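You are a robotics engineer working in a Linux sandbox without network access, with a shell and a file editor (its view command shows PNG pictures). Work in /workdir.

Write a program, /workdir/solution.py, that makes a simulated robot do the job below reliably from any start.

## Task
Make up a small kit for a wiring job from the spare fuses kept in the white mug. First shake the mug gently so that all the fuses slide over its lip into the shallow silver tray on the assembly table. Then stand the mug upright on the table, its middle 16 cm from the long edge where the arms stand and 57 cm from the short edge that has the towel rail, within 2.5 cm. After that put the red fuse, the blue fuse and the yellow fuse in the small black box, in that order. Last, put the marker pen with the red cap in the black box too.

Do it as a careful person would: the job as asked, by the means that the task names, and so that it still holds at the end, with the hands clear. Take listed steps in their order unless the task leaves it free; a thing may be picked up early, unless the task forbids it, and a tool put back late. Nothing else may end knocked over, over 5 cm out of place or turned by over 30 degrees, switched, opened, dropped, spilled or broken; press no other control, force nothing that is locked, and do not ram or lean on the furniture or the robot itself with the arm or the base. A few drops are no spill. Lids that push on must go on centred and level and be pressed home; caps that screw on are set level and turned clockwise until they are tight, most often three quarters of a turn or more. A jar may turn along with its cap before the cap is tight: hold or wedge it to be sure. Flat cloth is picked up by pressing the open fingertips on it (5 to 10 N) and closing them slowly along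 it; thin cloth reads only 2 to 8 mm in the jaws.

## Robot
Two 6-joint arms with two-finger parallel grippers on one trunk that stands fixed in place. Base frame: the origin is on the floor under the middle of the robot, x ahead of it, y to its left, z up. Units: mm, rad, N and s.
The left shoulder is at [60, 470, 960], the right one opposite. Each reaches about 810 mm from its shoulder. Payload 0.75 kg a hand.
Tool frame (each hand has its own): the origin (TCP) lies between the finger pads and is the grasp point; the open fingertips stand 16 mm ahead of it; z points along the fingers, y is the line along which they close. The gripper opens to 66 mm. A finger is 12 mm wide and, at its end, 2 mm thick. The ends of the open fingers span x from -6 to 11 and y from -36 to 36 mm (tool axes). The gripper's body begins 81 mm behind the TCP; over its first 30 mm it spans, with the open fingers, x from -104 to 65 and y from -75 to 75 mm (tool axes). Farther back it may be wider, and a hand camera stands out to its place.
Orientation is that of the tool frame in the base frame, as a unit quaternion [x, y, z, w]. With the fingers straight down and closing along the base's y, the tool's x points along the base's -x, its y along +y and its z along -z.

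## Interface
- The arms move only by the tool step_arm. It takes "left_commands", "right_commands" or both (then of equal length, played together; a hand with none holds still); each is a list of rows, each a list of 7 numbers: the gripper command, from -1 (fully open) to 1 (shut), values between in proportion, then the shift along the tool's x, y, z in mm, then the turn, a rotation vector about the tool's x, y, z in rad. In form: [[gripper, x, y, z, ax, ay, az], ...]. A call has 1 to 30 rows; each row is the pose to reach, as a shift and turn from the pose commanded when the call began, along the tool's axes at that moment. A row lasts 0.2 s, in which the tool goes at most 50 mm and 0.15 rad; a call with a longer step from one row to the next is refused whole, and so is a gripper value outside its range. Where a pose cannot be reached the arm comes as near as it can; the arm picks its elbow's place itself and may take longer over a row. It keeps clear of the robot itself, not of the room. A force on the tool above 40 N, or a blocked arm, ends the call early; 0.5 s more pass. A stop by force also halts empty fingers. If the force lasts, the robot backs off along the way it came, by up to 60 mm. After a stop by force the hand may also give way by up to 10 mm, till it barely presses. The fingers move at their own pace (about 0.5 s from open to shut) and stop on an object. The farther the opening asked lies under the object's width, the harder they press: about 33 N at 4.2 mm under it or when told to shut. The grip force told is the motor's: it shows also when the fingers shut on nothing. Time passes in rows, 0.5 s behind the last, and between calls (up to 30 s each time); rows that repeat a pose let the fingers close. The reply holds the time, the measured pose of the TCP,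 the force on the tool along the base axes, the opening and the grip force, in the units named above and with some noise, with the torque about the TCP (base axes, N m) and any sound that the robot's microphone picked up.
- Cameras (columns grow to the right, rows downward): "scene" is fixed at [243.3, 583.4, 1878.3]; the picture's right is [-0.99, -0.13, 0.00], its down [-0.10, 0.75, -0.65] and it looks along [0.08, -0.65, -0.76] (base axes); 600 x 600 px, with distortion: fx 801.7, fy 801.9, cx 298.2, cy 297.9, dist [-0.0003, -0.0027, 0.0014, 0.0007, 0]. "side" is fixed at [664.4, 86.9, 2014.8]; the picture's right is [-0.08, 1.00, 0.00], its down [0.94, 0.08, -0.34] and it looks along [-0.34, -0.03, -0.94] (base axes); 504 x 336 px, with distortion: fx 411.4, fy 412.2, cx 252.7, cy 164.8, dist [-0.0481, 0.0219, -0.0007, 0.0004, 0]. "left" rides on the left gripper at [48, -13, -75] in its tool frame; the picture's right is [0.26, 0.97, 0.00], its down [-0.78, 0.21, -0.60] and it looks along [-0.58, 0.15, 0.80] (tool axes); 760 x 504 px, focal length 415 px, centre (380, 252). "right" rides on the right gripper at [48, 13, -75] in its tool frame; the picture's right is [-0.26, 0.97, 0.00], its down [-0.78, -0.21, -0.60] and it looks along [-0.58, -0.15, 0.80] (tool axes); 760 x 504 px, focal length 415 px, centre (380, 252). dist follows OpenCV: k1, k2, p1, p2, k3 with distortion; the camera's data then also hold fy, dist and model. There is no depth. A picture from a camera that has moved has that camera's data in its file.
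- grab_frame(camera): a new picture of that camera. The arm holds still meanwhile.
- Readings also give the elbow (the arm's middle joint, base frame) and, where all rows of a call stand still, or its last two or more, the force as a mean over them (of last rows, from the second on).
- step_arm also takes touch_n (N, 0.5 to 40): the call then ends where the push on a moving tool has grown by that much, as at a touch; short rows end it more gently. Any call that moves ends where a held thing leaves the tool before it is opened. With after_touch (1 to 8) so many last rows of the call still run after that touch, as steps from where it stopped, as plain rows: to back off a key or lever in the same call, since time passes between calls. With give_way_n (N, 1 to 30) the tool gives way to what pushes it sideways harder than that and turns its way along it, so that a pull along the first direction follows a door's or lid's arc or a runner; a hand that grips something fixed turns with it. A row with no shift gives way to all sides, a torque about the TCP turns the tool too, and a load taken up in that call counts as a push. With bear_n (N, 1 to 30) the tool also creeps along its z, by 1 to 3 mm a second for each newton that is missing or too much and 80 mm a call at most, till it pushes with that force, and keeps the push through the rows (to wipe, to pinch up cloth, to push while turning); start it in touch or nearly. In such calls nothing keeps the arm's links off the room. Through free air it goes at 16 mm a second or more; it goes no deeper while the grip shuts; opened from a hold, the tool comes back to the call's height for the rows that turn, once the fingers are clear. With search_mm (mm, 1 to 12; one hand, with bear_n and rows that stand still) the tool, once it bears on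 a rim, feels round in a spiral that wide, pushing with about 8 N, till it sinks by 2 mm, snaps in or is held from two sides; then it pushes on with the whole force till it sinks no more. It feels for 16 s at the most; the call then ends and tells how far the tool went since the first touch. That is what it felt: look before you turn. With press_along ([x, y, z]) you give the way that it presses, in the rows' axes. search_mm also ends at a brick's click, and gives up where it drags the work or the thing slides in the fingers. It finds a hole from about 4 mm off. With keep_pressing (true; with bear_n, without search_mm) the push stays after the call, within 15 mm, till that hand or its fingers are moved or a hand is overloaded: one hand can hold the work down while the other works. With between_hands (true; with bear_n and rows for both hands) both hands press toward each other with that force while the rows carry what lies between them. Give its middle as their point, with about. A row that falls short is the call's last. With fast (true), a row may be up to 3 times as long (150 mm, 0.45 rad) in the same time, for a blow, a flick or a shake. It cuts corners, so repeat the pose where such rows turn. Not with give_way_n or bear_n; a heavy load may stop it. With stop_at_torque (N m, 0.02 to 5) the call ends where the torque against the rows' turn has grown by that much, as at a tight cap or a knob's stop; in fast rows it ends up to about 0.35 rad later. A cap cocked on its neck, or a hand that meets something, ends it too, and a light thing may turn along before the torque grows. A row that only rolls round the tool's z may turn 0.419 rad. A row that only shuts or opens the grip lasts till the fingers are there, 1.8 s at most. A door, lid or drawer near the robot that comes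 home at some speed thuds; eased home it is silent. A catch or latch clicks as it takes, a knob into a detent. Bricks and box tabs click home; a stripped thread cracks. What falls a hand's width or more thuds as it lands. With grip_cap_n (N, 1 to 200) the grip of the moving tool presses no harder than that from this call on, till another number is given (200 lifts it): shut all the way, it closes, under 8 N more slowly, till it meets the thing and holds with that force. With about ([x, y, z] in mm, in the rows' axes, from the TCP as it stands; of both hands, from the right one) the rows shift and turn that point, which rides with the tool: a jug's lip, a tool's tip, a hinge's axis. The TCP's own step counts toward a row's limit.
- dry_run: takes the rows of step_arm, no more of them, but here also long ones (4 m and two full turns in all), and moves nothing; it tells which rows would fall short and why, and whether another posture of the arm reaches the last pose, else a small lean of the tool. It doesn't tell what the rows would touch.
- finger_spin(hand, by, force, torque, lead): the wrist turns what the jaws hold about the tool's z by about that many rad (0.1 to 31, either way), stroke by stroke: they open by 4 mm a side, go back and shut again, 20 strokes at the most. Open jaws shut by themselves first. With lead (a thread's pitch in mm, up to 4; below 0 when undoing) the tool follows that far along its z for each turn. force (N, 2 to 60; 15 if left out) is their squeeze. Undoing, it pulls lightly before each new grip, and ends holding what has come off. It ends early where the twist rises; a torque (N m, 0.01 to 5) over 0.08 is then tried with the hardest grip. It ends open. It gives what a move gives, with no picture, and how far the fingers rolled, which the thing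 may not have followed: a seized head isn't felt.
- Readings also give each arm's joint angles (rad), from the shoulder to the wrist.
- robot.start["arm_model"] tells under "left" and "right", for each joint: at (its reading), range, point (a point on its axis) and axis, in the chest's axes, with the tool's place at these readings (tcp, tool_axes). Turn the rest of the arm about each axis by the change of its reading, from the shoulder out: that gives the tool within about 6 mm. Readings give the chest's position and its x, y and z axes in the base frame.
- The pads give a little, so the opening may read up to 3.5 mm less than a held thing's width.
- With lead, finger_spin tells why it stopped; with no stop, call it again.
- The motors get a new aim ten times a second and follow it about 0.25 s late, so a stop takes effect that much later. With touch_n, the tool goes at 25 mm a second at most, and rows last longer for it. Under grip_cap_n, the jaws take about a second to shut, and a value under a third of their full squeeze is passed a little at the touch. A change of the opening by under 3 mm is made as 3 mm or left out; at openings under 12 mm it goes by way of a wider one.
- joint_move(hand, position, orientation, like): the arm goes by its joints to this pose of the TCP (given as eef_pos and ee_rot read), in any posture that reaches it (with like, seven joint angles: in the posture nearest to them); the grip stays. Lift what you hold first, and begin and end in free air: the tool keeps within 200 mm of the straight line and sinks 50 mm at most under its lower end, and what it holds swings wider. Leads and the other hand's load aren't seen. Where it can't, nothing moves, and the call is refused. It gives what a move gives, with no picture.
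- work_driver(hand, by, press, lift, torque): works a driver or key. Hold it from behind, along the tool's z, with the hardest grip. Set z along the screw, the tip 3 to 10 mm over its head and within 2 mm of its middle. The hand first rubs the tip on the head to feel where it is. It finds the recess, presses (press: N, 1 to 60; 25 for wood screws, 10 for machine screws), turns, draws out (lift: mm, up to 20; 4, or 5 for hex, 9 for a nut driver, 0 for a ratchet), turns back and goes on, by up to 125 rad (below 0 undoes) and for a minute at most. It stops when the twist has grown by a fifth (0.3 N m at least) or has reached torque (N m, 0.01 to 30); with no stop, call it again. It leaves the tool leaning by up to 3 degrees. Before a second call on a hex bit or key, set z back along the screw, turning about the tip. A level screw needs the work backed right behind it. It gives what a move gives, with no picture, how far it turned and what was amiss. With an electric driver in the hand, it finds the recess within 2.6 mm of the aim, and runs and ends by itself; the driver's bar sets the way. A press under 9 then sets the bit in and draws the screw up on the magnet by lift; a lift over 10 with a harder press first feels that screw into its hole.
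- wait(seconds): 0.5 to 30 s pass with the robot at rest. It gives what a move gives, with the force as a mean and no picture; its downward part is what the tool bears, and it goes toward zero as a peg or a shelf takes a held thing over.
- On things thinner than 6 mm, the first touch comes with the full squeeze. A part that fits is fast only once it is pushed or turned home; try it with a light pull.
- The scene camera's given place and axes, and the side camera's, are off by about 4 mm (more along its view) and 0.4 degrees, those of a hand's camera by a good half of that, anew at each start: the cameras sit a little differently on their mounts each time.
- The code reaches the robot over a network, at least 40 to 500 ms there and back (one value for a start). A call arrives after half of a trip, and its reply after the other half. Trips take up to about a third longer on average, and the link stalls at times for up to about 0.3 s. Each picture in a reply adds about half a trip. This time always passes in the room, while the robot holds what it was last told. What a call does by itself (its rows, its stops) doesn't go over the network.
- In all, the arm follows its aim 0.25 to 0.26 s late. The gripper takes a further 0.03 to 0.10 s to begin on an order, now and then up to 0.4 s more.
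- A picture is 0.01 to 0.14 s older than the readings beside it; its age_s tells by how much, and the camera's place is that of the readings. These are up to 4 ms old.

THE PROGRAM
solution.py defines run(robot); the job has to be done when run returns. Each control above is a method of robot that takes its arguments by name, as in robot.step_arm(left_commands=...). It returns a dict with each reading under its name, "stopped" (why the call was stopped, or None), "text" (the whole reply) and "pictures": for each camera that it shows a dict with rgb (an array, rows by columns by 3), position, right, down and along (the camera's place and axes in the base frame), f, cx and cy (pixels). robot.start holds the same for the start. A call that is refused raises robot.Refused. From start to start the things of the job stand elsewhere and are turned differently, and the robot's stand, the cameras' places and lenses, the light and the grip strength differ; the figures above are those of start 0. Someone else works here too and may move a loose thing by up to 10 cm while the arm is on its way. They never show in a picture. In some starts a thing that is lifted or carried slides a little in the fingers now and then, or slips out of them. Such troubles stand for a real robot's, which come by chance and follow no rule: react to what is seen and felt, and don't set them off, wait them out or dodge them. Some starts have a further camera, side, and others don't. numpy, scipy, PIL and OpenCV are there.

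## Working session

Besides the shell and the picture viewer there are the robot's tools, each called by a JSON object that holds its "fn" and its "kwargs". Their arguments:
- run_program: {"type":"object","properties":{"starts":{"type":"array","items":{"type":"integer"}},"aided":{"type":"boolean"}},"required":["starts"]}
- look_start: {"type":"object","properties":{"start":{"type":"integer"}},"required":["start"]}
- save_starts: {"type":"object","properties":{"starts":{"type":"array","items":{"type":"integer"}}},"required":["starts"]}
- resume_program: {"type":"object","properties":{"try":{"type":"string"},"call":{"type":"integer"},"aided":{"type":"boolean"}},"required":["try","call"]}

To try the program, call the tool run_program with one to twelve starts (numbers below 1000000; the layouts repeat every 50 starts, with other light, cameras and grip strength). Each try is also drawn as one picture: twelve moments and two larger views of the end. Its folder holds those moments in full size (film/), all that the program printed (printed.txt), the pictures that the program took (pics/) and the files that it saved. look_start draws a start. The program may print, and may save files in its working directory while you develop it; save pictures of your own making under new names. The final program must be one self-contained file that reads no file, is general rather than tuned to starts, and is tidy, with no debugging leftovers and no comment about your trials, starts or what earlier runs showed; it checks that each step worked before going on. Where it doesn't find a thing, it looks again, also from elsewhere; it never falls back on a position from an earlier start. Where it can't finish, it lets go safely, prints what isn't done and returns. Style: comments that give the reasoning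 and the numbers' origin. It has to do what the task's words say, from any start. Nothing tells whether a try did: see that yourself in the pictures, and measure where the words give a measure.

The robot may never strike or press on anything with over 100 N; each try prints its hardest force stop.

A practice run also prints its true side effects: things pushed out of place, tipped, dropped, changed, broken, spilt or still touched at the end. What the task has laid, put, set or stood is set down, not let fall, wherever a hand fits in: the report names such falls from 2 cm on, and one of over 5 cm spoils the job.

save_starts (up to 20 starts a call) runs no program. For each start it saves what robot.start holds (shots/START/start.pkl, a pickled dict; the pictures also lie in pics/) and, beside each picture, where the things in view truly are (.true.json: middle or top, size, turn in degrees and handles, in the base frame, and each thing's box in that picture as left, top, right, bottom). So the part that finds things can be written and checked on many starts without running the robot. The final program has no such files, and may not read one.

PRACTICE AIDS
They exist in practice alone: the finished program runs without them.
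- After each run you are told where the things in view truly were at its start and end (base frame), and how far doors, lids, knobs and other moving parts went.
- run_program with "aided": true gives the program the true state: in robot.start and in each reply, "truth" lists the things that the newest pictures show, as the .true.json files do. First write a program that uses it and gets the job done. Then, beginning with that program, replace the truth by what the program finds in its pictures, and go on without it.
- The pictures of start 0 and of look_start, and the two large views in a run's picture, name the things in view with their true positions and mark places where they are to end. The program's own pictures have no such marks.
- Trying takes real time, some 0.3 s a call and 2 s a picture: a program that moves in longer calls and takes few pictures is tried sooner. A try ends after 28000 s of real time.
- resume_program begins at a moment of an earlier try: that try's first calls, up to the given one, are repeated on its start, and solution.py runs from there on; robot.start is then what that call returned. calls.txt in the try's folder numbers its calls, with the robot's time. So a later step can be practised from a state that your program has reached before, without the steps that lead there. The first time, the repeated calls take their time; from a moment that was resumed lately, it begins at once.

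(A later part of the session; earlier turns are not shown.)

```bash
cd /workdir; cat dev/build.sh; cp final_v2.py solution.py; cat src/50_plans.py
```

```text
#!/bin/bash
# build.sh [dev]
cd /workdir; cat src/*.py > solution.py; [ "$1" = dev ] && cat dev/spy.py >> solution.py; python -c "import ast;ast.parse(open('/workdir/solution.py').read())" && wc -l solution.py


# ---------------------------------------------------------------------------------- planning

# A pose of the tool, and how it is reached: along the tool's own axis, which keeps the goal in the
# camera's view, and straight down for the last `rise` mm.
Plan = namedtuple("Plan", "cost place axes opening rise")
RISE = 20.0

# Ways to hold loose things: the line to close along, the middle of the hold, its width and its cost.
HOLDS = {**dict.fromkeys(FUSES, [((1, 0, 0), (0, 0, 0), 29, 0), ((0, 1, 0), (0, BLADE / 2, 0), 32, 0.7),
                                 ((0, 0, 1), (0, 0, 0), 16, 0)]),    # 8 mm thick, and it may lean
         "pen": [((0, 1, 0), (0, 0, 0), 18, 0)]}
WIDTHS = {**dict.fromkeys(FUSES, (29, 32, 8)), "pen": (17,)}
PAD = np.array([3.2, 0.0, 12.0])              # the middle of the last 8 mm of the pads (tool frame)


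def way_back(axes, rise, distance):
    """The shift from a planned pose to where the tool is this far before it."""
    up = np.interp(distance, (0, rise, 5 * rise), (0, rise, 0))
    return up * UP - (distance - up) * axes[..., 2]


class Planner:
    """Chooses poses and paths for an arm among these solids. After a setback, `variety` adds random
    costs, so that the next go differs from the last."""

    def __init__(self, arm, solids, variety=0.0):
        self.arm, self.solids, self.variety = arm, solids, variety

    def cheapest(self, places, axes, cost, opening, rise=RISE, stops=(0, 8, 20, 45, 80), room=0.0):
        """The best of these poses, counting the worst that is met at the stops on the way to them.
        A hand that leans on its back brings its housing down, by more if it is truly tilted."""
        points, stops = self.arm.points(opening, spare=22), [places + way_back(axes, rise, stop) for stop in stops]
        cost = cost + self.variety * RANDOM.random(len(places))
        cost = cost + np.max([strain(self.arm.joints(stop, axes)) for stop in stops], axis=0)
        best = Plan(np.inf, *[None] * 4)
        for few in np.array_split(np.argsort(cost), len(cost) // 300 + 1):
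            if cost[few[0]] >= best.cost:
                break
            crowded = [crowding(self.solids, points, stop[few], axes[few], room) for stop in stops]
            total = cost[few] + np.max(crowded, axis=0)
            i = few[total.argmin()]
            best = min(best, Plan(total.min(), places[i], axes[i], opening, rise), key=lambda plan: plan.cost)
        return best

    def path_cost(self, joints, room):
        """The cost of each path in [path, step, joint]."""
        steps = joints.reshape(-1, 6)
        places, axes = self.arm.poses(steps)
        cost = strain(steps) + crowding(self.solids, self.arm.points(self.arm.width), places, axes, room)
        cost += crowding(self.solids, -HAND * UP[None], places, axes, 25, WRIST_RADIUS)    # low when the mug is tipped
        cost = cost.reshape(joints.shape[:2])
        return cost.max(axis=1) + 3 * cost.mean(axis=1)

    def route(self, place, axes):
        """A path in joint angles to a pose, lifted from the shoulder as far as things are in the way."""
        share, rises = np.linspace(0, 1, 25)[:, None], np.array([0, 0.07, 0.15, 0.25, 0.4])
        path = self.arm.at + share ** 2 * (3 - 2 * share) * (self.arm.joints(place, axes) - self.arm.at)
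        paths = path + np.multiply.outer(rises, np.sin(np.pi * share) * [0, -1, 0, 0, 0, 0])
        return paths[np.argmin(self.path_cost(paths, 15) + 4 * rises), 1:]

    def viewpoint(self, target, distance, slant):
        """A pose that shows the target over the fingertips, seen at about `slant` from the vertical."""
        ray = np.array([0, -0.2, 0.98]) @ self.arm.eye_axes
        turn, pitch, spin = grid(range(-90, 91, 15), range(30, 121, 6), range(-90, 91, 30)).T * DEGREE
        axes = tool_axes(heading_of(target - self.arm.shoulder) + turn, pitch) @ rot(np.outer(spin, UP))
        eyes = target - distance * axes @ ray
        cost = ((np.arccos(-(axes @ ray)[:, 2]) - slant) / 0.25) ** 2 + turn ** 2 + spin ** 2
        return self.cheapest(eyes - axes @ self.arm.eye, axes, cost, OPEN, stops=[0], room=25)

    def grasp(self, name, fit):
        """Fingertips astride a fuse or the pen, as deep as its underside. A leaning tool reaches
        farther; tight jaws, a skew or a hold off the middle get past walls and neighbours."""
        (centre, frame), plans = pose_of(name, fit), []
        itself = [solid._replace(margin=3, weight=5) for solid in solids_of(name, centre, frame)]
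        approach = Planner(self.arm, self.solids + itself, self.variety)
        bottom = (centre + outline(name) @ frame.T)[:, 2].min()
        for line_of_hold, middle, width, price in HOLDS[name]:
            closing, middle = frame @ line_of_hold, centre + frame @ middle
            slope = np.arcsin(closing[2])
            if abs(slope) > 50 * DEGREE:
                continue
            flip, skew, lean, slide, follow = grid((-90, 90), range(-42, 43, 7), range(-50, 51, 10), (-5, 0, 5),
                                                   (0, 1) if abs(slope) > 0.1 else [0]).T
            heading = heading_of(closing) + (flip + skew) * DEGREE
            axes = (rot(np.outer(follow * slope, flat(heading_of(closing) - np.pi / 2)))
                    @ tool_axes(heading, (90 - lean) * DEGREE))
            places = middle + slide[:, None] * flat(heading) - axes @ PAD
            tips = (axes[:, 2] @ finger_corners(width, [0]).reshape(-1, 3).T).min(axis=1)
            places[:, 2] = max(bottom, middle[2] - abs(closing[2]) * width / 2 - 8) - tips
            cost = price + (skew / 12) ** 2 + (lean / 35) ** 2 + (slide / 7) ** 2 + ((1 - follow) * slope / 0.25) ** 2
            # Whatever else lies between the jaws would come along.
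            jaws = grid((-2.5, 9), np.linspace(-1, 1, 11) * (width / 2 + 4), (8, 14))
            cost += np.maximum(crowding(self.solids, jaws, places, axes) - 5, 0)
            plans += [approach.cheapest(places, axes, cost + tight, width + 2 * clearance)
                      for clearance, tight in ((12, 0.5), (8, 0), (4, 1))]
        return min(plans, key=lambda plan: plan.cost)

    def fingertip(self, fit, shift):
        """Shut fingertips on top of a fuse, once it lies flat, where they can draw it along by `shift`."""
        turn, lean, x, y = grid(range(-90, 91, 15), range(0, 46, 5), (-7, 0, 7), (-5, 0, 5)).T
        axes = tool_axes(heading_of(fit.place - self.arm.shoulder) + turn * DEGREE, (90 - lean) * DEGREE)
        tips = fit.place + np.c_[x, y, 0 * x] @ fit.axes.T
        tips[:, 2] = fit.place[2] + (outline("red fuse") @ fit.axes[2]).min() + FUSE_BODY[2]
        places = tips - axes @ (7, 0, 16)
        cost = (lean / 35) ** 2 + (x / 10) ** 2 + (y / 7) ** 2
        cost += 15 * ramp(lean, 38, 48)    # from 45 degrees on they slide off
        cost += crowding(self.solids, self.arm.points(0), places + shift, axes)
        cost += strain(self.arm.joints(places + shift + RISE * UP, axes))
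        return self.cheapest(places, axes, cost, 0, room=3)

    def wall(self, tray, shift):
        """Fingertips astride a wall of the tray, where they can slide it by `shift`."""
        quarter, share, flip, lean = grid(range(0, 360, 90), np.linspace(-0.7, 0.7, 8), (-90, 90), range(0, 51, 10)).T
        rim = (flat(quarter * DEGREE) + share[:, None] * flat((quarter + 90) * DEGREE)) * (TRAY_SIZE - WALL) / 2
        axes = tool_axes(tray.heading + (quarter + flip) * DEGREE, (90 - lean) * DEGREE)
        places = tray.place + rim @ rot(tray.heading * UP).T + (TRAY_SIZE[2] - 12) * UP - axes @ PAD
        cost = (lean / 35) ** 2 + share ** 2 + strain(self.arm.joints(places + shift, axes))
        return self.cheapest(places, axes, cost, 22, rise=30)

    def drop(self, name, fit, toward):
        """A pose that lays what is held on the floor of the tray or the box, rather near `toward`."""
        arm, floor = self.arm, fit.place + FLOOR * UP
        if arm.held == "pen":    # longer than the box: 42 degrees leave it 5 mm to each wall
            turn, dip = grid((-138, -42, 42, 138), range(-12, 13, 4)).T
            lying = rot(np.outer(fit.heading + turn * DEGREE, UP)) @ rot(np.outer(dip * DEGREE, [0, 1, 0]))
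            places, axes = arm.holding_at(floor, lying)
            cost, floor = (dip / 5) ** 2, floor + 12 * UP    # just clear of the fuses that lie flat
        else:
            x, y, turn, lean = grid(range(-36, 37, 9), range(-36, 37, 9), range(-105, 106, 15), range(0, 61, 15)).T
            axes = tool_axes(heading_of(floor - arm.shoulder) + turn * DEGREE, (90 - lean) * DEGREE)
            spots = floor + np.c_[x, y, 0 * x] @ rot(fit.heading * UP).T
            places = spots - axes @ arm.grip[0]
            cost = 8 * (1 - (axes @ arm.grip[1])[:, 2, 2] ** 2) + length(spots - toward) / 40
            cost += 100 * (gap(room_in(name, fit), spots + 50 * UP) > -20)
        lowest = np.vstack([arm.load_points(), finger_corners(arm.width, [0]).reshape(-1, 3)])
        places[:, 2] = floor[2] - (axes[:, 2] @ lowest.T).min(axis=1)
        cost += 0.2 * length(arm.joints(places, axes) - arm.at)
        return self.cheapest(places, axes, cost, arm.width + 8, 200, room=0 if arm.held == "pen" else 7)

    def handle(self, mug):
        """One finger through the mug's handle and one outside it, so that the lip stays free and a
        mug that slides still hangs on a finger."""
        side, pitch = grid((-90, 90), (24, 30, 38, 46)).T * DEGREE
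        axes = tool_axes(mug.heading + side, pitch)
        # By touch, the wedge of the inner finger gets deepest at this height, a little under the
        # loop's middle: until its tip stands about 12 mm past the handle's middle.
        places = mug.place + 70.5 * flat(mug.heading) + np.outer(48.5 - pitch / DEGREE / 6, UP) - 2 * axes[..., 2]
        return self.cheapest(places, axes, (pitch / DEGREE - 30) ** 2 / 60, 30, rise=0)

    def pour(self, stance, tray):
        """The stances from which to shake the mug over the tray, coming from `stance`.

        The lip hangs 35 mm short of the tray's middle, since the fuses slide on by about as much,
        and goes to and fro along the tray, so that they don't land in a heap.
        """
        way, spin = grid(stance[2] / DEGREE + np.arange(-120, 121, 10), range(-30, 31, 10)).T * DEGREE
        lips, sway = (tray.place - 35 * flat(way))[:, :2], 14 * flat(tray.heading)[:2]
        stances = np.stack([np.c_[lips + (-1) ** i * sway, way, spin, np.full(len(way), tilt)]
                            for i, tilt in enumerate(SHAKE_TILTS)], axis=1)
        path = np.concatenate([np.linspace(stance, stances[:, 0], 10, axis=1), stances[:, 1:]], axis=1)
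        joints = self.arm.joints(*self.arm.holding_at(*mug_poses(path.reshape(-1, 5)))).reshape(len(way), -1, 6)
        cost = (self.path_cost(joints, 0) + 20 * (abs(np.diff(joints, axis=1)).max(axis=(1, 2)) > 0.8)
                + (spin / 0.4) ** 2 + 3 * np.sin(way - tray.heading) ** 2)
        # With this load, friction reads as the 40 N of a force stop once the elbow is at about 0.6.
        cost += 45 * (1 + self.variety) * ramp(joints[..., 2].min(axis=1), 1.2, 0.6) ** 4
        return stances[cost.argmin()], cost.min()


# The mug's wall is level at 90 degrees, and by 130 even a fuse that doesn't hop slides down it.
SHAKE_TILTS = np.array([84, 98, 106, 114, 122, 130]) * DEGREE


def mug_poses(stances):
    """Poses of the mug for stances, which are rows of: x and y of the lip's lowest point, the heading
    to pour along, the handle's turn from the top, and the tilt. The mug stays just over the tray's rim."""
    x, y, way, spin, tilt = np.transpose(stances)
    axes = tool_axes(way, tilt - np.pi / 2)
    height = TABLE + TRAY_SIZE[2] + 13 + MUG_HEIGHT * np.maximum(np.cos(tilt), 0) + 15 * ramp(tilt, 1.6, 1.2)
    return np.c_[x, y, height] - axes @ (MUG_RADIUS, 0, MUG_HEIGHT), axes @ rot(np.outer(np.pi + spin, UP))


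def upright_stance(place, heading):
    return np.r_[(place - MUG_RADIUS * flat(heading))[:2], wrap(heading - np.pi), 0, 0]
```

```bash
cd /workdir; sed -n 1,330p src/60_job.py
```

```text
# ----------------------------------------------------------------------------------- the job

FROM_LONG_EDGE, FROM_SHORT_EDGE = 160.0, 570.0
# True fits have a quality of about 0.8 and chance ones of 0.5. Less will do where a thing is expected.
SURE, FOUND, FAINT = 0.76, 0.64, 0.57
RISKY = 15.0    # the cost of a plan that all but touches something
# How far a hand's camera stands from a thing to find it, and how slanted it looks. The mug shows its
# handle best from aside; into the tray and the box one looks as steeply as the arm can.
SIGHTS = {"mug": (260, 43 * DEGREE), "tray": (260, 10 * DEGREE), "box": (260, 0), "pen": (250, 20 * DEGREE)}
# Something that a hand can do to a fuse, and the cost of getting at the wanted one that way.
Way = namedtuple("Way", "cost action arm name plan")


class Job:
    """The right hand fills the box; the mug goes to the hand that can pour it more easily.

    Each step is written as one go that starts from whatever state it finds and returns True once it
    has seen its result; `persist` repeats it after a setback.
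    """

    def __init__(self, robot):
        self.robot = robot
        self.left, self.right = self.arms = Arm(robot, "left"), Arm(robot, "right")
        self.things = {}           # the latest fit of everything that has been seen
        self.setbacks = 0          # within the present step
        self.tried = []            # what that step has tried so far
        self.given_up = []         # what has been left undone so that the rest could go on
        self.lost = None           # what last slipped out of a hand
        self.mug_spot = None       # where the mug belongs, as the fixed camera sees it
        self.mug_goal = None       # the pose to set it down in, as the hand that holds it sees it
        self.drift = 0 * UP        # how far that hand's readings are off the fixed camera's
        self.stances = []          # those that the mug has gone through, to go back the same way
        self.slid = 0 * UP         # how far a hand has slid the tray from its place

    def persist(self, step, goes=30):
        self.setbacks, self.tried, troubled = 0, [], False
        for _ in range(goes):
            try:
                if troubled:
                    self.recover()
                troubled = False
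                if step():
                    return True
            except (Setback, self.robot.Refused) as trouble:
                print("Setback:", trouble)
                self.setbacks, troubled = self.setbacks + 1, True
        return False

    def recover(self):
        """Takes stock of what each hand still holds, and gets it out from among things."""
        for arm in self.arms:
            arm.set_opening(arm.opening, arm.force)
            if arm.held and arm.width < 3:
                place, axes = arm.load_pose()
                self.things[arm.held] = Fit(np.r_[place[:2], self.things[arm.held].place[2]], heading_of(axes[:, 0]))
                self.lost, arm.held = arm.held, None
            if not arm.held and arm.opening == 0 and arm.width > 2:
                arm.set_opening(arm.width + 10)
            stopped, arm.stopped = arm.stopped, False
            if stopped and arm.at[2] < 0.8:
                arm.fold()
            arm.withdraw()

    # Moving about

    def planner(self, arm, without=()):
        other = self.left if arm is self.right else self.right
        solids = hand_solids(other.place, other.axes)
        for name, fit in self.things.items():
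            if name in PARTS and name not in (*without, arm.held, other.held):
                solids += solids_of(name, *pose_of(name, fit))
        return Planner(arm, solids, min(self.setbacks, 4))

    def grasp(self, arm, name, without=()):
        return self.planner(arm, [name, *without]).grasp(name, self.things[name])

    def travel(self, arm, place, axes):
        if length(place - arm.place) > 15 or length(rotvec(arm.axes.T @ axes)) > 0.1:
            arm.follow(self.planner(arm).route(place, axes), 20 if arm.held else 35)

    def park(self, *arms):
        """In front of its shoulder and well over the table, a hand hides nothing from the fixed cameras."""
        for arm in arms:
            self.travel(arm, np.r_[300, arm.shoulder[1], TABLE + 240], tool_axes(0, np.pi / 2))

    def steer(self, arm, name, plan, stations):
        """Closes in on a planned pose at a thing, and returns that pose as corrected at each station."""
        place, axes = plan.place, rot(arm.tilt) @ plan.axes if name in LOOSE else plan.axes
        self.travel(arm, place + way_back(axes, plan.rise, stations[0] + 15), axes)
        if not arm.held:
            arm.set_opening(plan.opening)
        for station, doubt in zip(stations, (1, 0.4)):
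            arm.way_out = place + way_back(axes, plan.rise, stations[0]), axes, plan.rise
            arm.line(place + way_back(axes, plan.rise, station), axes, 8)
            view, last = arm.look(), self.things[name]
            if arm.held == "pen":
                load = place + axes @ arm.grip[0], axes @ arm.grip[1]
                self.check_grip(arm, view)
                place, axes = arm.holding_at(*load)
            # The hand's error changes with its posture, and most where it turns sideways for the mug.
            shift, lift = (15, 15) if name == "mug" and doubt == 1 else (9 * doubt, 1 + 4 * doubt)
            fit = refine(self.masked(view, name, arm.tilt), name, last, shift, 6 * DEGREE * doubt, lift,
                         tilt=(5 if name in FUSES else 2.5) * DEGREE * doubt)
            if name in FUSES and doubt == 1 and fit.quality < 0.85:    # from so near, the true pose fits to 0.9
                fit = max(fit, find_fuse(view, name, self.room_at(last.place)) or fit, key=lambda fit: fit.score)
            moved = length((fit.place - last.place)[:2]) > 5 + 30 * doubt
            if fit.seen < 0.2 and doubt < 1 and not moved:    # the fingers hide it by now
                break
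            if moved or fit.quality < FAINT:
                raise Setback(f"the {name} isn't where it was")
            self.things[name], turn = fit, rotvec(pose_of(name, fit)[1] @ pose_of(name, last)[1].T)
            if name in LOOSE and length(turn) > 18 * DEGREE:
                raise Surprise(f"the {name} lies otherwise than it seemed")
            place, axes = fit.place + rot(turn * UP) @ (place - last.place), rot(turn * UP) @ axes
        return place, axes

    # Finding things

    def room_at(self, place):
        """The space that a fuse here lies in: the tray, the box or the table's near strip."""
        edge = self.things["edge"]
        rooms = [room_in(name, self.things[name]) for name in SIZES]
        strip = Solid(edge.place + 130 * flat(edge.heading) + 50 * UP, (130, 1000, 50), axes=edge.axes)
        return next((room for room in rooms if gap(room, place) < 3), strip)

    def masked(self, view, name, tilt):
        """The view with all that may hide this thing covered. What is loose doesn't show the camera's
        tilt error, so the known `tilt` is taken out for it."""
        for arm in self.arms:
            if arm.held:
                view.cover(arm.place + arm.load_points() @ arm.axes.T)
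        if name in LOOSE:
            view.level(tilt)
            for container in SIZES:
                hide_walls(view, container, self.things[container])
        if name in FUSES:
            view.paint_over(FUSES[name], self.things[name].place)
        return view

    def view_from(self, arm, target, distance, slant):
        plan = self.planner(arm).viewpoint(target, distance, slant)
        self.travel(arm, plan.place, plan.axes)
        if not arm.held and arm.opening < OPEN:
            arm.set_opening(OPEN)
        return arm.look()

    def fixed_view(self, camera):
        return View(self.robot.grab_frame(camera=camera)["pictures"][camera])

    def fixed_views(self):
        self.park(*self.arms)
        return (self.fixed_view(camera) for camera in ("scene", "side") if camera in self.robot.start["pictures"])

    def sweep(self):
        """Views of the table's near strip from the hands, one after the other."""
        for arm, y in ((self.right, -350), (self.right, -150), (self.right, 50), (self.left, 250)):
            self.park(*(other for other in self.arms if other is not arm))
            yield self.view_from(arm, np.array([self.things["edge"].place[0] + 130, y, TABLE]), 380, 25 * DEGREE)

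    def pick_out(self, view, name, around, spans, tilt=0 * UP):
        """Notes where a thing is within these spans in x and y, and tells whether it was there at all."""
        headings = np.arange(0, 180 if name in SIZES else 360, 20 if name == "mug" else 10) * DEGREE
        height = TABLE + PEN_SIZE[2] / 2 if name == "pen" else TABLE
        tries = grid(*(np.arange(*span, 8) for span in spans), [height], headings) + [*around[:2], 0, 0]
        pixels = self.masked(view, name, tilt).pixels(tries[:, :3])
        tries = tries[((pixels > 0) & (pixels < view.open.shape[::-1])).all(axis=1)]
        if len(tries):
            fit = search(view, name, tries[:, :3], tries[:, 3])
            expected = name in self.things and length(fit.place - self.things[name].place) < 25
            # Shut fingers leave only a quarter of the box in view; chance fits to so little reach 0.82.
            if fit.quality > (FAINT if expected else FOUND) and fit.seen > (0.2 if fit.quality > 0.86 else 0.3):
                self.things[name] = fit
                return True
        return False

    def survey(self, *names):
        """Finds things anywhere on the near half of the table."""
        spans = (0, 400), (-640, 500)    # from the long edge in front of the robot, as far as a hand reaches
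        for view in chain(self.fixed_views(), self.sweep()):
            names = [name for name in names if not self.pick_out(view, name, self.things["edge"].place, spans)]
            if not names:
                return
        raise Setback(f"can't find the {names[0]}")

    def locate(self, arm, name):
        """Finds a thing with a hand's camera, and returns a view that has it in the middle. Someone may
        have moved it by 10 cm since it was last seen."""
        for _ in range(3):
            last = self.things[name]
            view = self.view_from(arm, last.place, *SIGHTS[name])
            if not self.pick_out(view, name, last.place, [(-128, 129)] * 2, arm.tilt):
                self.survey(name)
            elif length(self.things[name].place - last.place) < 40:
                arm.tilt = arm.tilt if name in LOOSE else self.things[name].tilt
                return view
        raise Setback(f"can't get a good look at the {name}")

    def fuses_in(self, container):
        """The names of the fuses that show in the tray or the box; their fits are noted."""
        view, names = self.locate(self.right, container), []
        view.level(self.right.tilt)
        hide_walls(view, container, self.things[container])
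        for name in FUSES:
            fuse = find_fuse(view, name, room_in(container, self.things[container]))
            if fuse and fuse.quality > FOUND:
                self.things[name] = fuse
                names.append(name)
        return names

    def topmost(self, lying):
        """Which of these fuses in the tray lies so high that it may hide another, if any."""
        heights = {name: self.things[name].place[2] - self.things["tray"].place[2] - FLOOR for name in lying}
        return max((name for name in lying if heights[name] > FUSE_BODY[2]), key=heights.get, default=None)

    def check_grip(self, arm, view):
        """Measures how the mug or the pen sits in the fingers: it droops, and it may slide."""
        name, (place, axes) = arm.held, arm.load_pose()
        guess = fit_of(place, axes)
        if name == "mug":
            guess = guess._replace(place=arm.place + rot(-guess.tilt) @ (place - arm.place))
        fit = refine(view, name, guess, 5, 4 * DEGREE, 4, 12 * DEGREE)
        if fit.quality > 0.5 and (name == "mug" or length(np.cross(fit.place - place, axes[:, 0])) < 10):
            arm.take_on(name, *(pose_of(name, fit) if name == "pen" else apparent_pose(arm.place, fit)))

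    def get_bearings(self):
        """Finds the table's two edges and the things on it."""
        self.things["edge"] = edge = max(map(find_long_edge, self.fixed_views()), key=lambda fit: fit.quality)
        self.survey("mug", "tray", "box", "pen")
        # No fixed camera shows the corner with the towel rail well; it lies somewhat left of the left
        # shoulder. It is found from above, and measured from so near that the hand's errors hardly count.
        place = edge.place + self.left.shoulder[1] * flat(edge.heading + np.pi / 2)
        self.travel(self.left, place + (-25, (90, 190, 10)[self.setbacks % 3], 240), tool_axes(5 * DEGREE, np.pi / 2))
        tries = grid(range(-40, 41, 5), range(-20, 441, 5), [0], np.arange(-6, 7, 2) * DEGREE) + [*place, edge.heading]
        far = search(self.left.look(), "corner", tries[:, :3], tries[:, 3], tilt=1.5 * DEGREE)
        guess = Fit(np.r_[far.place[:2], TABLE], edge.heading)
        if far.quality < FOUND or abs((far.place - edge.place) @ flat(edge.heading)) > 30:    # as the rail's corner is
            raise Setback("can't find the table's corner")
        self.travel(self.left, guess.place + (0, -30, 70), tool_axes(45 * DEGREE, np.pi / 2))
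        corner, mug = refine(self.left.look(), "corner", guess, 15, 3 * DEGREE), self.things["mug"]
        if corner.quality < FOUND:
            raise Setback("the table's corner doesn't show from near")
        out, along = flat(edge.heading), flat(edge.heading + np.pi / 2)
        off = ((FROM_LONG_EDGE - (mug.place - edge.place) @ out) * out
               + ((corner.place - mug.place) @ along - FROM_SHORT_EDGE) * along)
        # The two cameras' errors alone come to as much as 24 mm, so less is no sign of the mug being off.
        self.mug_spot = mug.place + off * ramp(length(off), 24, 34)
        return True

    # The mug

    def mug_shift(self):
        """How far the mug has to move. Its handle doesn't show from afar when it is in front of the
        mug, so the heading that was last known stands."""
        heading = self.things["mug"].heading
        self.survey("mug", "tray")
        mug = self.things["mug"] = self.things["mug"]._replace(heading=heading)
        # Part of the 25 mm allowed may be spent on keeping clear of the tray.
        offsets = grid(range(-12, 13, 3), range(-12, 13, 3), [0])
        tray = solids_of("tray", *pose_of("tray", self.things["tray"]))
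        cost = crowding(tray, outline("mug"), self.mug_spot + offsets, np.eye(3), room=12) + (length(offsets) / 8) ** 2
        return self.mug_spot + offsets[cost.argmin()] - mug.place

    def mug_cost(self, arm, shift, to_pour):
        """How hard it would be for this arm to take the mug, to pour if asked, and to set it down."""
        mug, twin = self.things["mug"], copy(arm)
        planner = self.planner(arm, ["mug"])
        planner.arm = twin
        plan = planner.handle(mug)
        twin.place, twin.axes, twin.width = plan.place, plan.axes, 10
        twin.take_on("mug", *pose_of("mug", mug))
        cost = plan.cost + planner.path_cost(twin.joints(plan.place + shift, plan.axes)[None, None], 0)[0] / 4
        if to_pour:
            cost += planner.pour(upright_stance(mug.place + shift, mug.heading), self.things["tray"])[1]
        return cost

    def take_mug(self, shift, to_pour=False):
        """Lifts the mug by its handle and holds it over its place, `shift` away. Returns the arm."""
        arm, stood = min(self.arms, key=lambda arm: self.mug_cost(arm, shift, to_pour)), self.things["mug"].place
        self.locate(arm, "mug")
        if length((self.things["mug"].place - stood)[:2]) > 28:
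            raise Setback("the mug has been moved")
        plan = self.planner(arm, ["mug"]).handle(self.things["mug"])
        place, axes = self.steer(arm, "mug", plan, (80, 40))
        mug = self.things["mug"]
        if arm.press(place, axes, -axes[:, 2]) > 10:
            raise Setback("a finger didn't get through the handle")
        arm.set_opening(0)
        if not 5 < arm.width < 18:    # the handle is 9 to 12 mm thick
            raise Setback("the fingers missed the handle")
        seen, leaning = apparent_pose(arm.place, mug)
        arm.take_on("mug", seen, leaning)
        self.mug_goal, self.drift = (seen + shift, leaning), np.clip(mug.place - stood, -20, 20)
        self.stances, arm.way_out = [upright_stance(mug.place - self.drift, mug.heading)], None
        arm.line(arm.place + 60 * UP, axes, 6)
        self.check_grip(arm, arm.look())
        self.swing_mug(arm, upright_stance(mug.place - self.drift + shift, mug.heading), 12)
        del self.stances[0]
        return arm

    def swing_mug(self, arm, stance, pace, **options):
        """Goes from the last stance to this one, or joins that way bit by bit if the arm was stopped off it."""
        places, axes = mug_poses(np.linspace(self.stances[-1], stance, 25))
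        path = arm.joints(*arm.holding_at(places + self.drift, axes))
        arm.follow((path + np.linspace(arm.at - path[0], 0, 25))[1:], pace, **options)
        self.stances.append(stance)

    def set_mug_down(self, arm):
        """Swings the mug back by way of the stance that the shaking began from, and stands it up."""
        while len(self.stances) > 1:
            earlier = self.stances[:-1][:2]
            self.swing_mug(arm, earlier[-1], 12)
            self.stances = earlier
        self.check_grip(arm, arm.look())
        place, axes = arm.holding_at(*self.mug_goal)
        arm.line(place + 30 * UP, axes, 8)
        arm.way_out = place + 50 * UP, axes, 0
        if arm.press(place - 8 * UP, axes) > 27:
            self.mug_goal = self.mug_goal[0] + 8 * flat(heading_of(place - self.things["tray"].place)), self.mug_goal[1]
            raise Setback("something is in the mug's way")
        arm.set_opening(0, force=4, rows=6)    # a slack grip lets it settle on its foot
        self.things["mug"] = Fit(np.r_[arm.load_pose()[0][:2], TABLE], heading_of(self.mug_goal[1][:, 0]))
        arm.held, arm.way_out = None, (arm.place - 80 * axes[:, 2], axes, 0)
        arm.set_opening(34)    # the inner finger is then halfway between the handle and the wall
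        arm.withdraw()

    def tray_stays(self, arm, first):
        """Whether the tray's edges still show as in the first view, where the arm doesn't hide them."""
        view, first = self.fixed_view("scene"), copy(first)
```

```bash
cd /workdir; cat src/40_arm.py; cat dev/r_pour.py; cat dev/pg.sh
```

```text
# ---------------------------------------------------------------------------------- the arms

UPPER_ARM, FOREARM, HAND = 305.9, 300.0, 200.0    # shoulder to elbow to wrist to TCP, from arm_model
WRIST_RADIUS = 68.0                               # with the motors round it
OPEN = 66.0
FIRM = 19.0    # an upward force that is a touch for certain: in free air friction reads as 11 N at most


class Setback(Exception):
    """A step went wrong in a way that another go may mend."""


class Surprise(Setback):
    """From near, a thing turned out to lie otherwise than was planned for."""


def strain(joints):
    """Cost of postures. The hard limits lie a little inside the joints' ranges, clear of the straight
    wrist, and clear of the straight elbow, where friction reads as a large force."""
    _, shoulder, elbow, roll, wrist, spin = np.moveaxis(joints, -1, 0)
    cost = 0
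    for angle, easy, hard in ((elbow, 0.9, 0.5), (elbow, 2.2, 2.6), (shoulder, -0.4, -0.8), (shoulder, 1.15, 1.3),
                              (abs(roll), 1.6, 2.7), (wrist, 0.6, 0.3), (wrist, 2.0, 2.16), (abs(spin), 2.2, 2.95)):
        share = np.maximum((angle - easy) / (hard - easy), 0)
        cost = cost + 3 * np.minimum(share, 1) ** 2 + 100 * (share > 1) * share
    return cost


def lead(joints, sense):
    """How far each joint's aim has to be ahead of it to drive it in this sense, as measured by moving
    the joints to and fro. The shoulder's friction and its sag both grow with the wrist's reach."""
    reach = UPPER_ARM * np.sin(joints[1]) + FOREARM * np.sin(joints[1] + joints[2])
    return (sense * [2, 0.038 * reach, 7, 3, 3, 2] - [0, 0.08 * reach, 0, 0, 0, 0]) / 1000


class Arm:
    """One arm with its gripper and camera."""

    def __init__(self, robot, side):
        self.robot, self.side = robot, side
        self.shoulder = np.add(robot.start["chest position"], [60, 470 if side == "left" else -470, 0])
        self.read(robot.start)
        self.aim, self.opening, self.force = self.at, OPEN, 200
        self.way_out = None                  # what `withdraw` needs while the fingers are among things
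        self.stopped = False                 # whether the last move ended early
        self.sense = np.zeros(6)             # in which each joint was last driven
        self.held, self.grip = None, None    # the name of what is held and its pose in the tool frame
        picture = robot.start["pictures"][side]
        self.eye = self.axes.T @ (picture["position"] - self.place)
        self.eye_axes = np.array([picture["right"], picture["down"], picture["along"]]) @ self.axes
        self.housing = self.eye + grid((-8, 0, 8), (-8, 8), (-1, -9, -17)) @ self.eye_axes    # of the camera
        self.mount_errors = []
        self.tilt = 0 * UP                   # by which the hand's readings last made standing things lean

    def read(self, reply):
        self.place = np.array(reply[self.side + "_eef_pos"], float)
        self.axes = Rotation.from_quat(reply[self.side + "_ee_rot"]).as_matrix()
        self.width, self.elbow = reply[self.side + "_width"], np.array(reply[self.side + "_elbow"], float)
        self.at, self.upthrust = self.joints(self.place, self.axes), reply[self.side + "_contact_force"][2]

    def joints(self, places, axes):
        """Waist, shoulder, elbow, forearm roll, wrist pitch and tool roll for poses, elbow up."""
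        wrist = places - HAND * axes[..., 2] - self.shoulder
        cosine = (length(wrist) ** 2 - UPPER_ARM ** 2 - FOREARM ** 2) / (2 * UPPER_ARM * FOREARM)
        waist, elbow = heading_of(wrist), np.arccos(np.clip(cosine, -1, 1))
        shoulder = (np.arctan2(length(wrist[..., :2]), wrist[..., 2])
                    - np.arctan2(FOREARM * np.sin(elbow), UPPER_ARM + FOREARM * np.cos(elbow)))
        rest = np.swapaxes(tool_axes(waist, shoulder + elbow - np.pi / 2), -1, -2) @ axes
        return np.stack([waist, shoulder, elbow, heading_of(rest[..., 2]), np.arccos(np.clip(rest[..., 2, 2], -1, 1)),
                         np.arctan2(rest[..., 2, 1], -rest[..., 2, 0])], axis=-1)

    def poses(self, joints):
        waist, shoulder, elbow, roll, wrist, spin = np.moveaxis(joints, -1, 0)
        upper, fore = (tool_axes(waist, angle - np.pi / 2) for angle in (shoulder, shoulder + elbow))
        axes = fore @ tool_axes(roll, wrist - np.pi / 2) @ rot(np.multiply.outer(spin, UP))
        return self.shoulder + UPPER_ARM * upper[..., 2] + FOREARM * fore[..., 2] + HAND * axes[..., 2], axes

    def load_points(self):
        return self.grip[0] + outline(self.held) @ self.grip[1].T if self.held else np.zeros((0, 3))

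    def points(self, opening, spare=0):
        """The hand with its camera and what it holds (tool frame)."""
        return np.vstack([hand_points(opening, spare), self.housing, self.load_points()])

    def hide_in(self, view):
        """Covers the forearm, the hand and what it holds in another camera's view."""
        hand, link = self.points(self.width), 28 * grid((-1, 1), (-1, 1), (-1, 1))
        for part in (hand[hand[:, 2] > -60], hand[hand[:, 2] < -50]):
            view.cover(self.place + part @ self.axes.T, 8)
        view.cover(np.vstack([self.elbow + link, self.place - HAND * self.axes[:, 2] + link]), 8)

    def load_pose(self):
        return self.place + self.axes @ self.grip[0], self.axes @ self.grip[1]

    def take_on(self, name, place, axes):
        """Notes that the thing at this pose now moves with the hand."""
        self.held, self.grip = name, ((place - self.place) @ self.axes, self.axes.T @ axes)

    def holding_at(self, places, axes):
        """Tool poses that bring the held thing to these poses."""
        axes = axes @ self.grip[1].T
        return places - turned(axes, self.grip[0]), axes

    def send(self, aims, wobble=0 * UP, **options):
        """Plays these joint aims as rows, every other one shifted by `wobble` either way."""
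        for first in range(0, len(aims), 30):
            part = aims[first:first + 30]
            (origin, frame), (places, axes) = self.poses(self.aim), self.poses(part)
            places[:-1] += np.outer((-1) ** np.arange(len(part) - 1), wobble)
            grip = np.full(len(part), 1 - 2 * self.opening / OPEN)
            rows = np.c_[grip, (places - origin) @ frame, rotvec(frame.T @ axes)]
            reply = self.robot.step_arm(**{self.side + "_commands": rows.tolist()}, **options)
            self.read(reply)
            self.aim = part[-1]
            # A stop leaves the aim where the arm is; so does a row that falls short, without a word.
            sagged, _ = self.poses(self.aim - lead(self.at, np.zeros(6)))
            if reply["stopped"] or length(self.place - sagged) > 60:
                self.aim, self.sense, self.stopped = self.at, np.zeros(6), True
                raise Setback(f"the {self.side} arm was stopped: {reply['stopped'] or 'out of reach'}")

    def trail(self):
        """The soft joints trail their aims; this is the part of it that `lead` doesn't explain."""
        return self.aim - self.at - lead(self.at, self.sense)

    def follow(self, path, pace, trail=None, **options):
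        """Runs through joint angles at `pace` mm a row; slower where the elbow is nearly straight.
        The aims allow for the present trail, unless another is given."""
        aims, wanted, trail = [self.aim], self.at, self.trail() if trail is None else trail
        for joints in path:
            moves = abs(joints - wanted) > 0.002    # about 1 mm at the tool
            wanted, self.sense = np.where(moves, joints, wanted), np.where(moves, np.sign(joints - wanted), self.sense)
            aims.append(wanted + lead(wanted, self.sense) + trail)
        places, axes = self.poses(np.array(aims))
        shifts, turns = length(np.diff(places, axis=0)), length(rotvec(np.swapaxes(axes[:-1], 1, 2) @ axes[1:]))
        stretches = abs(np.diff(1 / np.maximum(np.array(aims)[:, 2], 0.2)))
        needed = np.max([shifts / pace, turns / min(pace / 120, 0.13), stretches / 0.09], axis=0)    # limit: 0.15 rad
        rows = np.r_[0, np.cumsum(needed + 1e-6)]
        steps = np.linspace(0, rows[-1], int(rows[-1]) + 2)[1:]
        self.send(np.array([[np.interp(step, rows, column) for column in np.transpose(aims)]
                            for step in [*steps, steps[-1]]]), **options)

    def line(self, place, axes, pace=12.0, **options):
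        """Goes straight to a pose, as far as that can be reached."""
        turn = rotvec(self.axes.T @ axes)
        shares = np.linspace(0, 1, int(max(length(place - self.place) / 3, length(turn) / 0.03)) + 2)[1:, None]
        path = self.joints(self.place + shares * (place - self.place), self.axes @ rot(shares * turn))
        if path[:, 2].min() < min(0.3, self.at[2] - 0.05):
            raise Setback(f"the {self.side} arm can't reach that far")
        self.follow(path, pace, **options)

    def press(self, place, axes, back=UP):
        """Advances to a pose from the direction `back` until something is in the way, eases off
        there, and returns how far short it stayed.

        The force reading is mostly friction, so a touch is told by the tool staying behind. The arm
        gives by 1 to 2 N a mm, and stages of 7 mm keep a touch light.
        """
        distance, free = (self.place - place) @ back, self.trail()
        for left in np.linspace(distance, 0, int(abs(distance) / 7) + 2)[1:]:
            self.line(place + left * back, axes, 4)
            behind = (self.place - place) @ back - left
            easy = behind < 1.5 and self.upthrust < FIRM
            if self.upthrust > FIRM or (behind > 3.5 and not self.nudge(-back)):
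                break
            if easy:
                free = self.trail()
        short, sense, clear = (self.place - place) @ back, self.sense, self.joints(self.place + 1.5 * back, self.axes)
        if not easy:    # Backing off may overshoot by 5 mm, so the spot is then aimed at from above again.
            self.follow([clear], 4, trail=free)
            self.sense = sense
            self.send(np.tile(clear + lead(clear, sense) + free, (3, 1)))
        return short

    def nudge(self, way):
        """Moves the aim on twice by 2.5 mm, and tells whether the tool followed."""
        start = self.place
        for _ in range(2):
            self.line(self.place + 2.5 * way, self.axes, 4)
            if self.upthrust > FIRM or (self.place - start) @ way > 1.2:
                return self.upthrust <= FIRM
        return False

    def withdraw(self):
        """Goes back out the way it came in, the first part of it straight up."""
        if self.way_out:
            (place, axes, rise), self.way_out = self.way_out, None
            if min(rise, place[2] - self.place[2]) > 10:
                self.line(self.place + min(rise, place[2] - self.place[2]) * UP, self.axes, 6)
            self.line(place, axes, 8)

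    def fold(self):
        """Bends a nearly straight arm. Friction reads as the largest force where shoulder and elbow
        turn against each other, so they take turns: up by the one, then in by the other."""
        self.way_out, upright = None, self.axes
        for turns in ((-0.2, -0.005), (0.005, 0.25)):
            place, axes = self.poses(self.at + [0, *turns, 0, 0, 0])
            self.follow([self.joints(place + HAND * (upright - axes)[:, 2], upright)], 8)

    def set_opening(self, opening, force=200, rows=4):
        self.opening, self.force = min(opening, OPEN), force
        self.send(np.tile(self.aim, (rows, 1)), grip_cap_n=force)

    def look(self):
        """A new view from the hand's camera. The open fingers in it show how the camera is mounted."""
        picture = self.robot.grab_frame(camera=self.side)["pictures"][self.side]
        if self.width > 40 and not self.held and len(self.mount_errors) < 4:
            self.mount_errors.append(mount_error(picture, self.place, self.axes, self.width))
        error = max(self.mount_errors, key=lambda found: found[1], default=[0 * UP])[0]
        picture = {**picture, "position": picture["position"] - self.axes @ error}
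        return View(picture, (self.place, self.axes, self.width))

_press = Arm.press
def _press2(s, place, axes, back=UP):
    if back is UP: return _press(s, place, axes, back)
    def mug(): return [o for o in s.robot.r.grab_frame(camera='scene')['truth'] if o['name'] == 'mug'][0]
    a = mug(); r = _press(s, place, axes, back); b = mug()
    _say('GRIP', s.side, 'pitch %.0f' % np.degrees(np.arcsin(-axes[2, 2])), 'short %.1f' % r, 'pushed', np.subtract(b['handles'][0], a['handles'][0]) @ axes, 'dyaw', wrap(b['yaw'] - a['yaw'], 360))
    return r
Arm.press = _press2
def _run(robot):
    job = Job(robot)
    ok = job.persist(job.get_bearings) and job.persist(job.pour, 8)
    m, c = _true_fit('mug'), _true_fit('corner')
    _say('END', ok, (m[0].place - c[0].place - [160, -570, 0])[:2], 'yaw %.0f' % np.degrees(m[0].heading), m[1])
    _S['T'].pop('box')
#!/bin/bash
for r in /workdir/runs/$1_start*; do echo "$(basename $r) $(grep -E 'GRIP|END|PRINT Setback' $r/log.txt | sed -E 's/^ *[0-9.]+ +//; s/ +/ /g' | cut -c1-90 | tr '\n' '|') w $(grep -A3 -m1 GRIP $r/log.txt | grep -o ' w [0-9.]*' | tail -1 | cut -c4-) tilt $(grep -m1 'LOAD mug' $r/log.txt | grep -o "'tilt': [0-9]*" | cut -c9-) pour $(grep tray_stays $r/log.txt | sed -E 's/.*true mug \[[^]]*\] ([0-9]+).*/\1/' | tr '\n' ' ')"; done
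```

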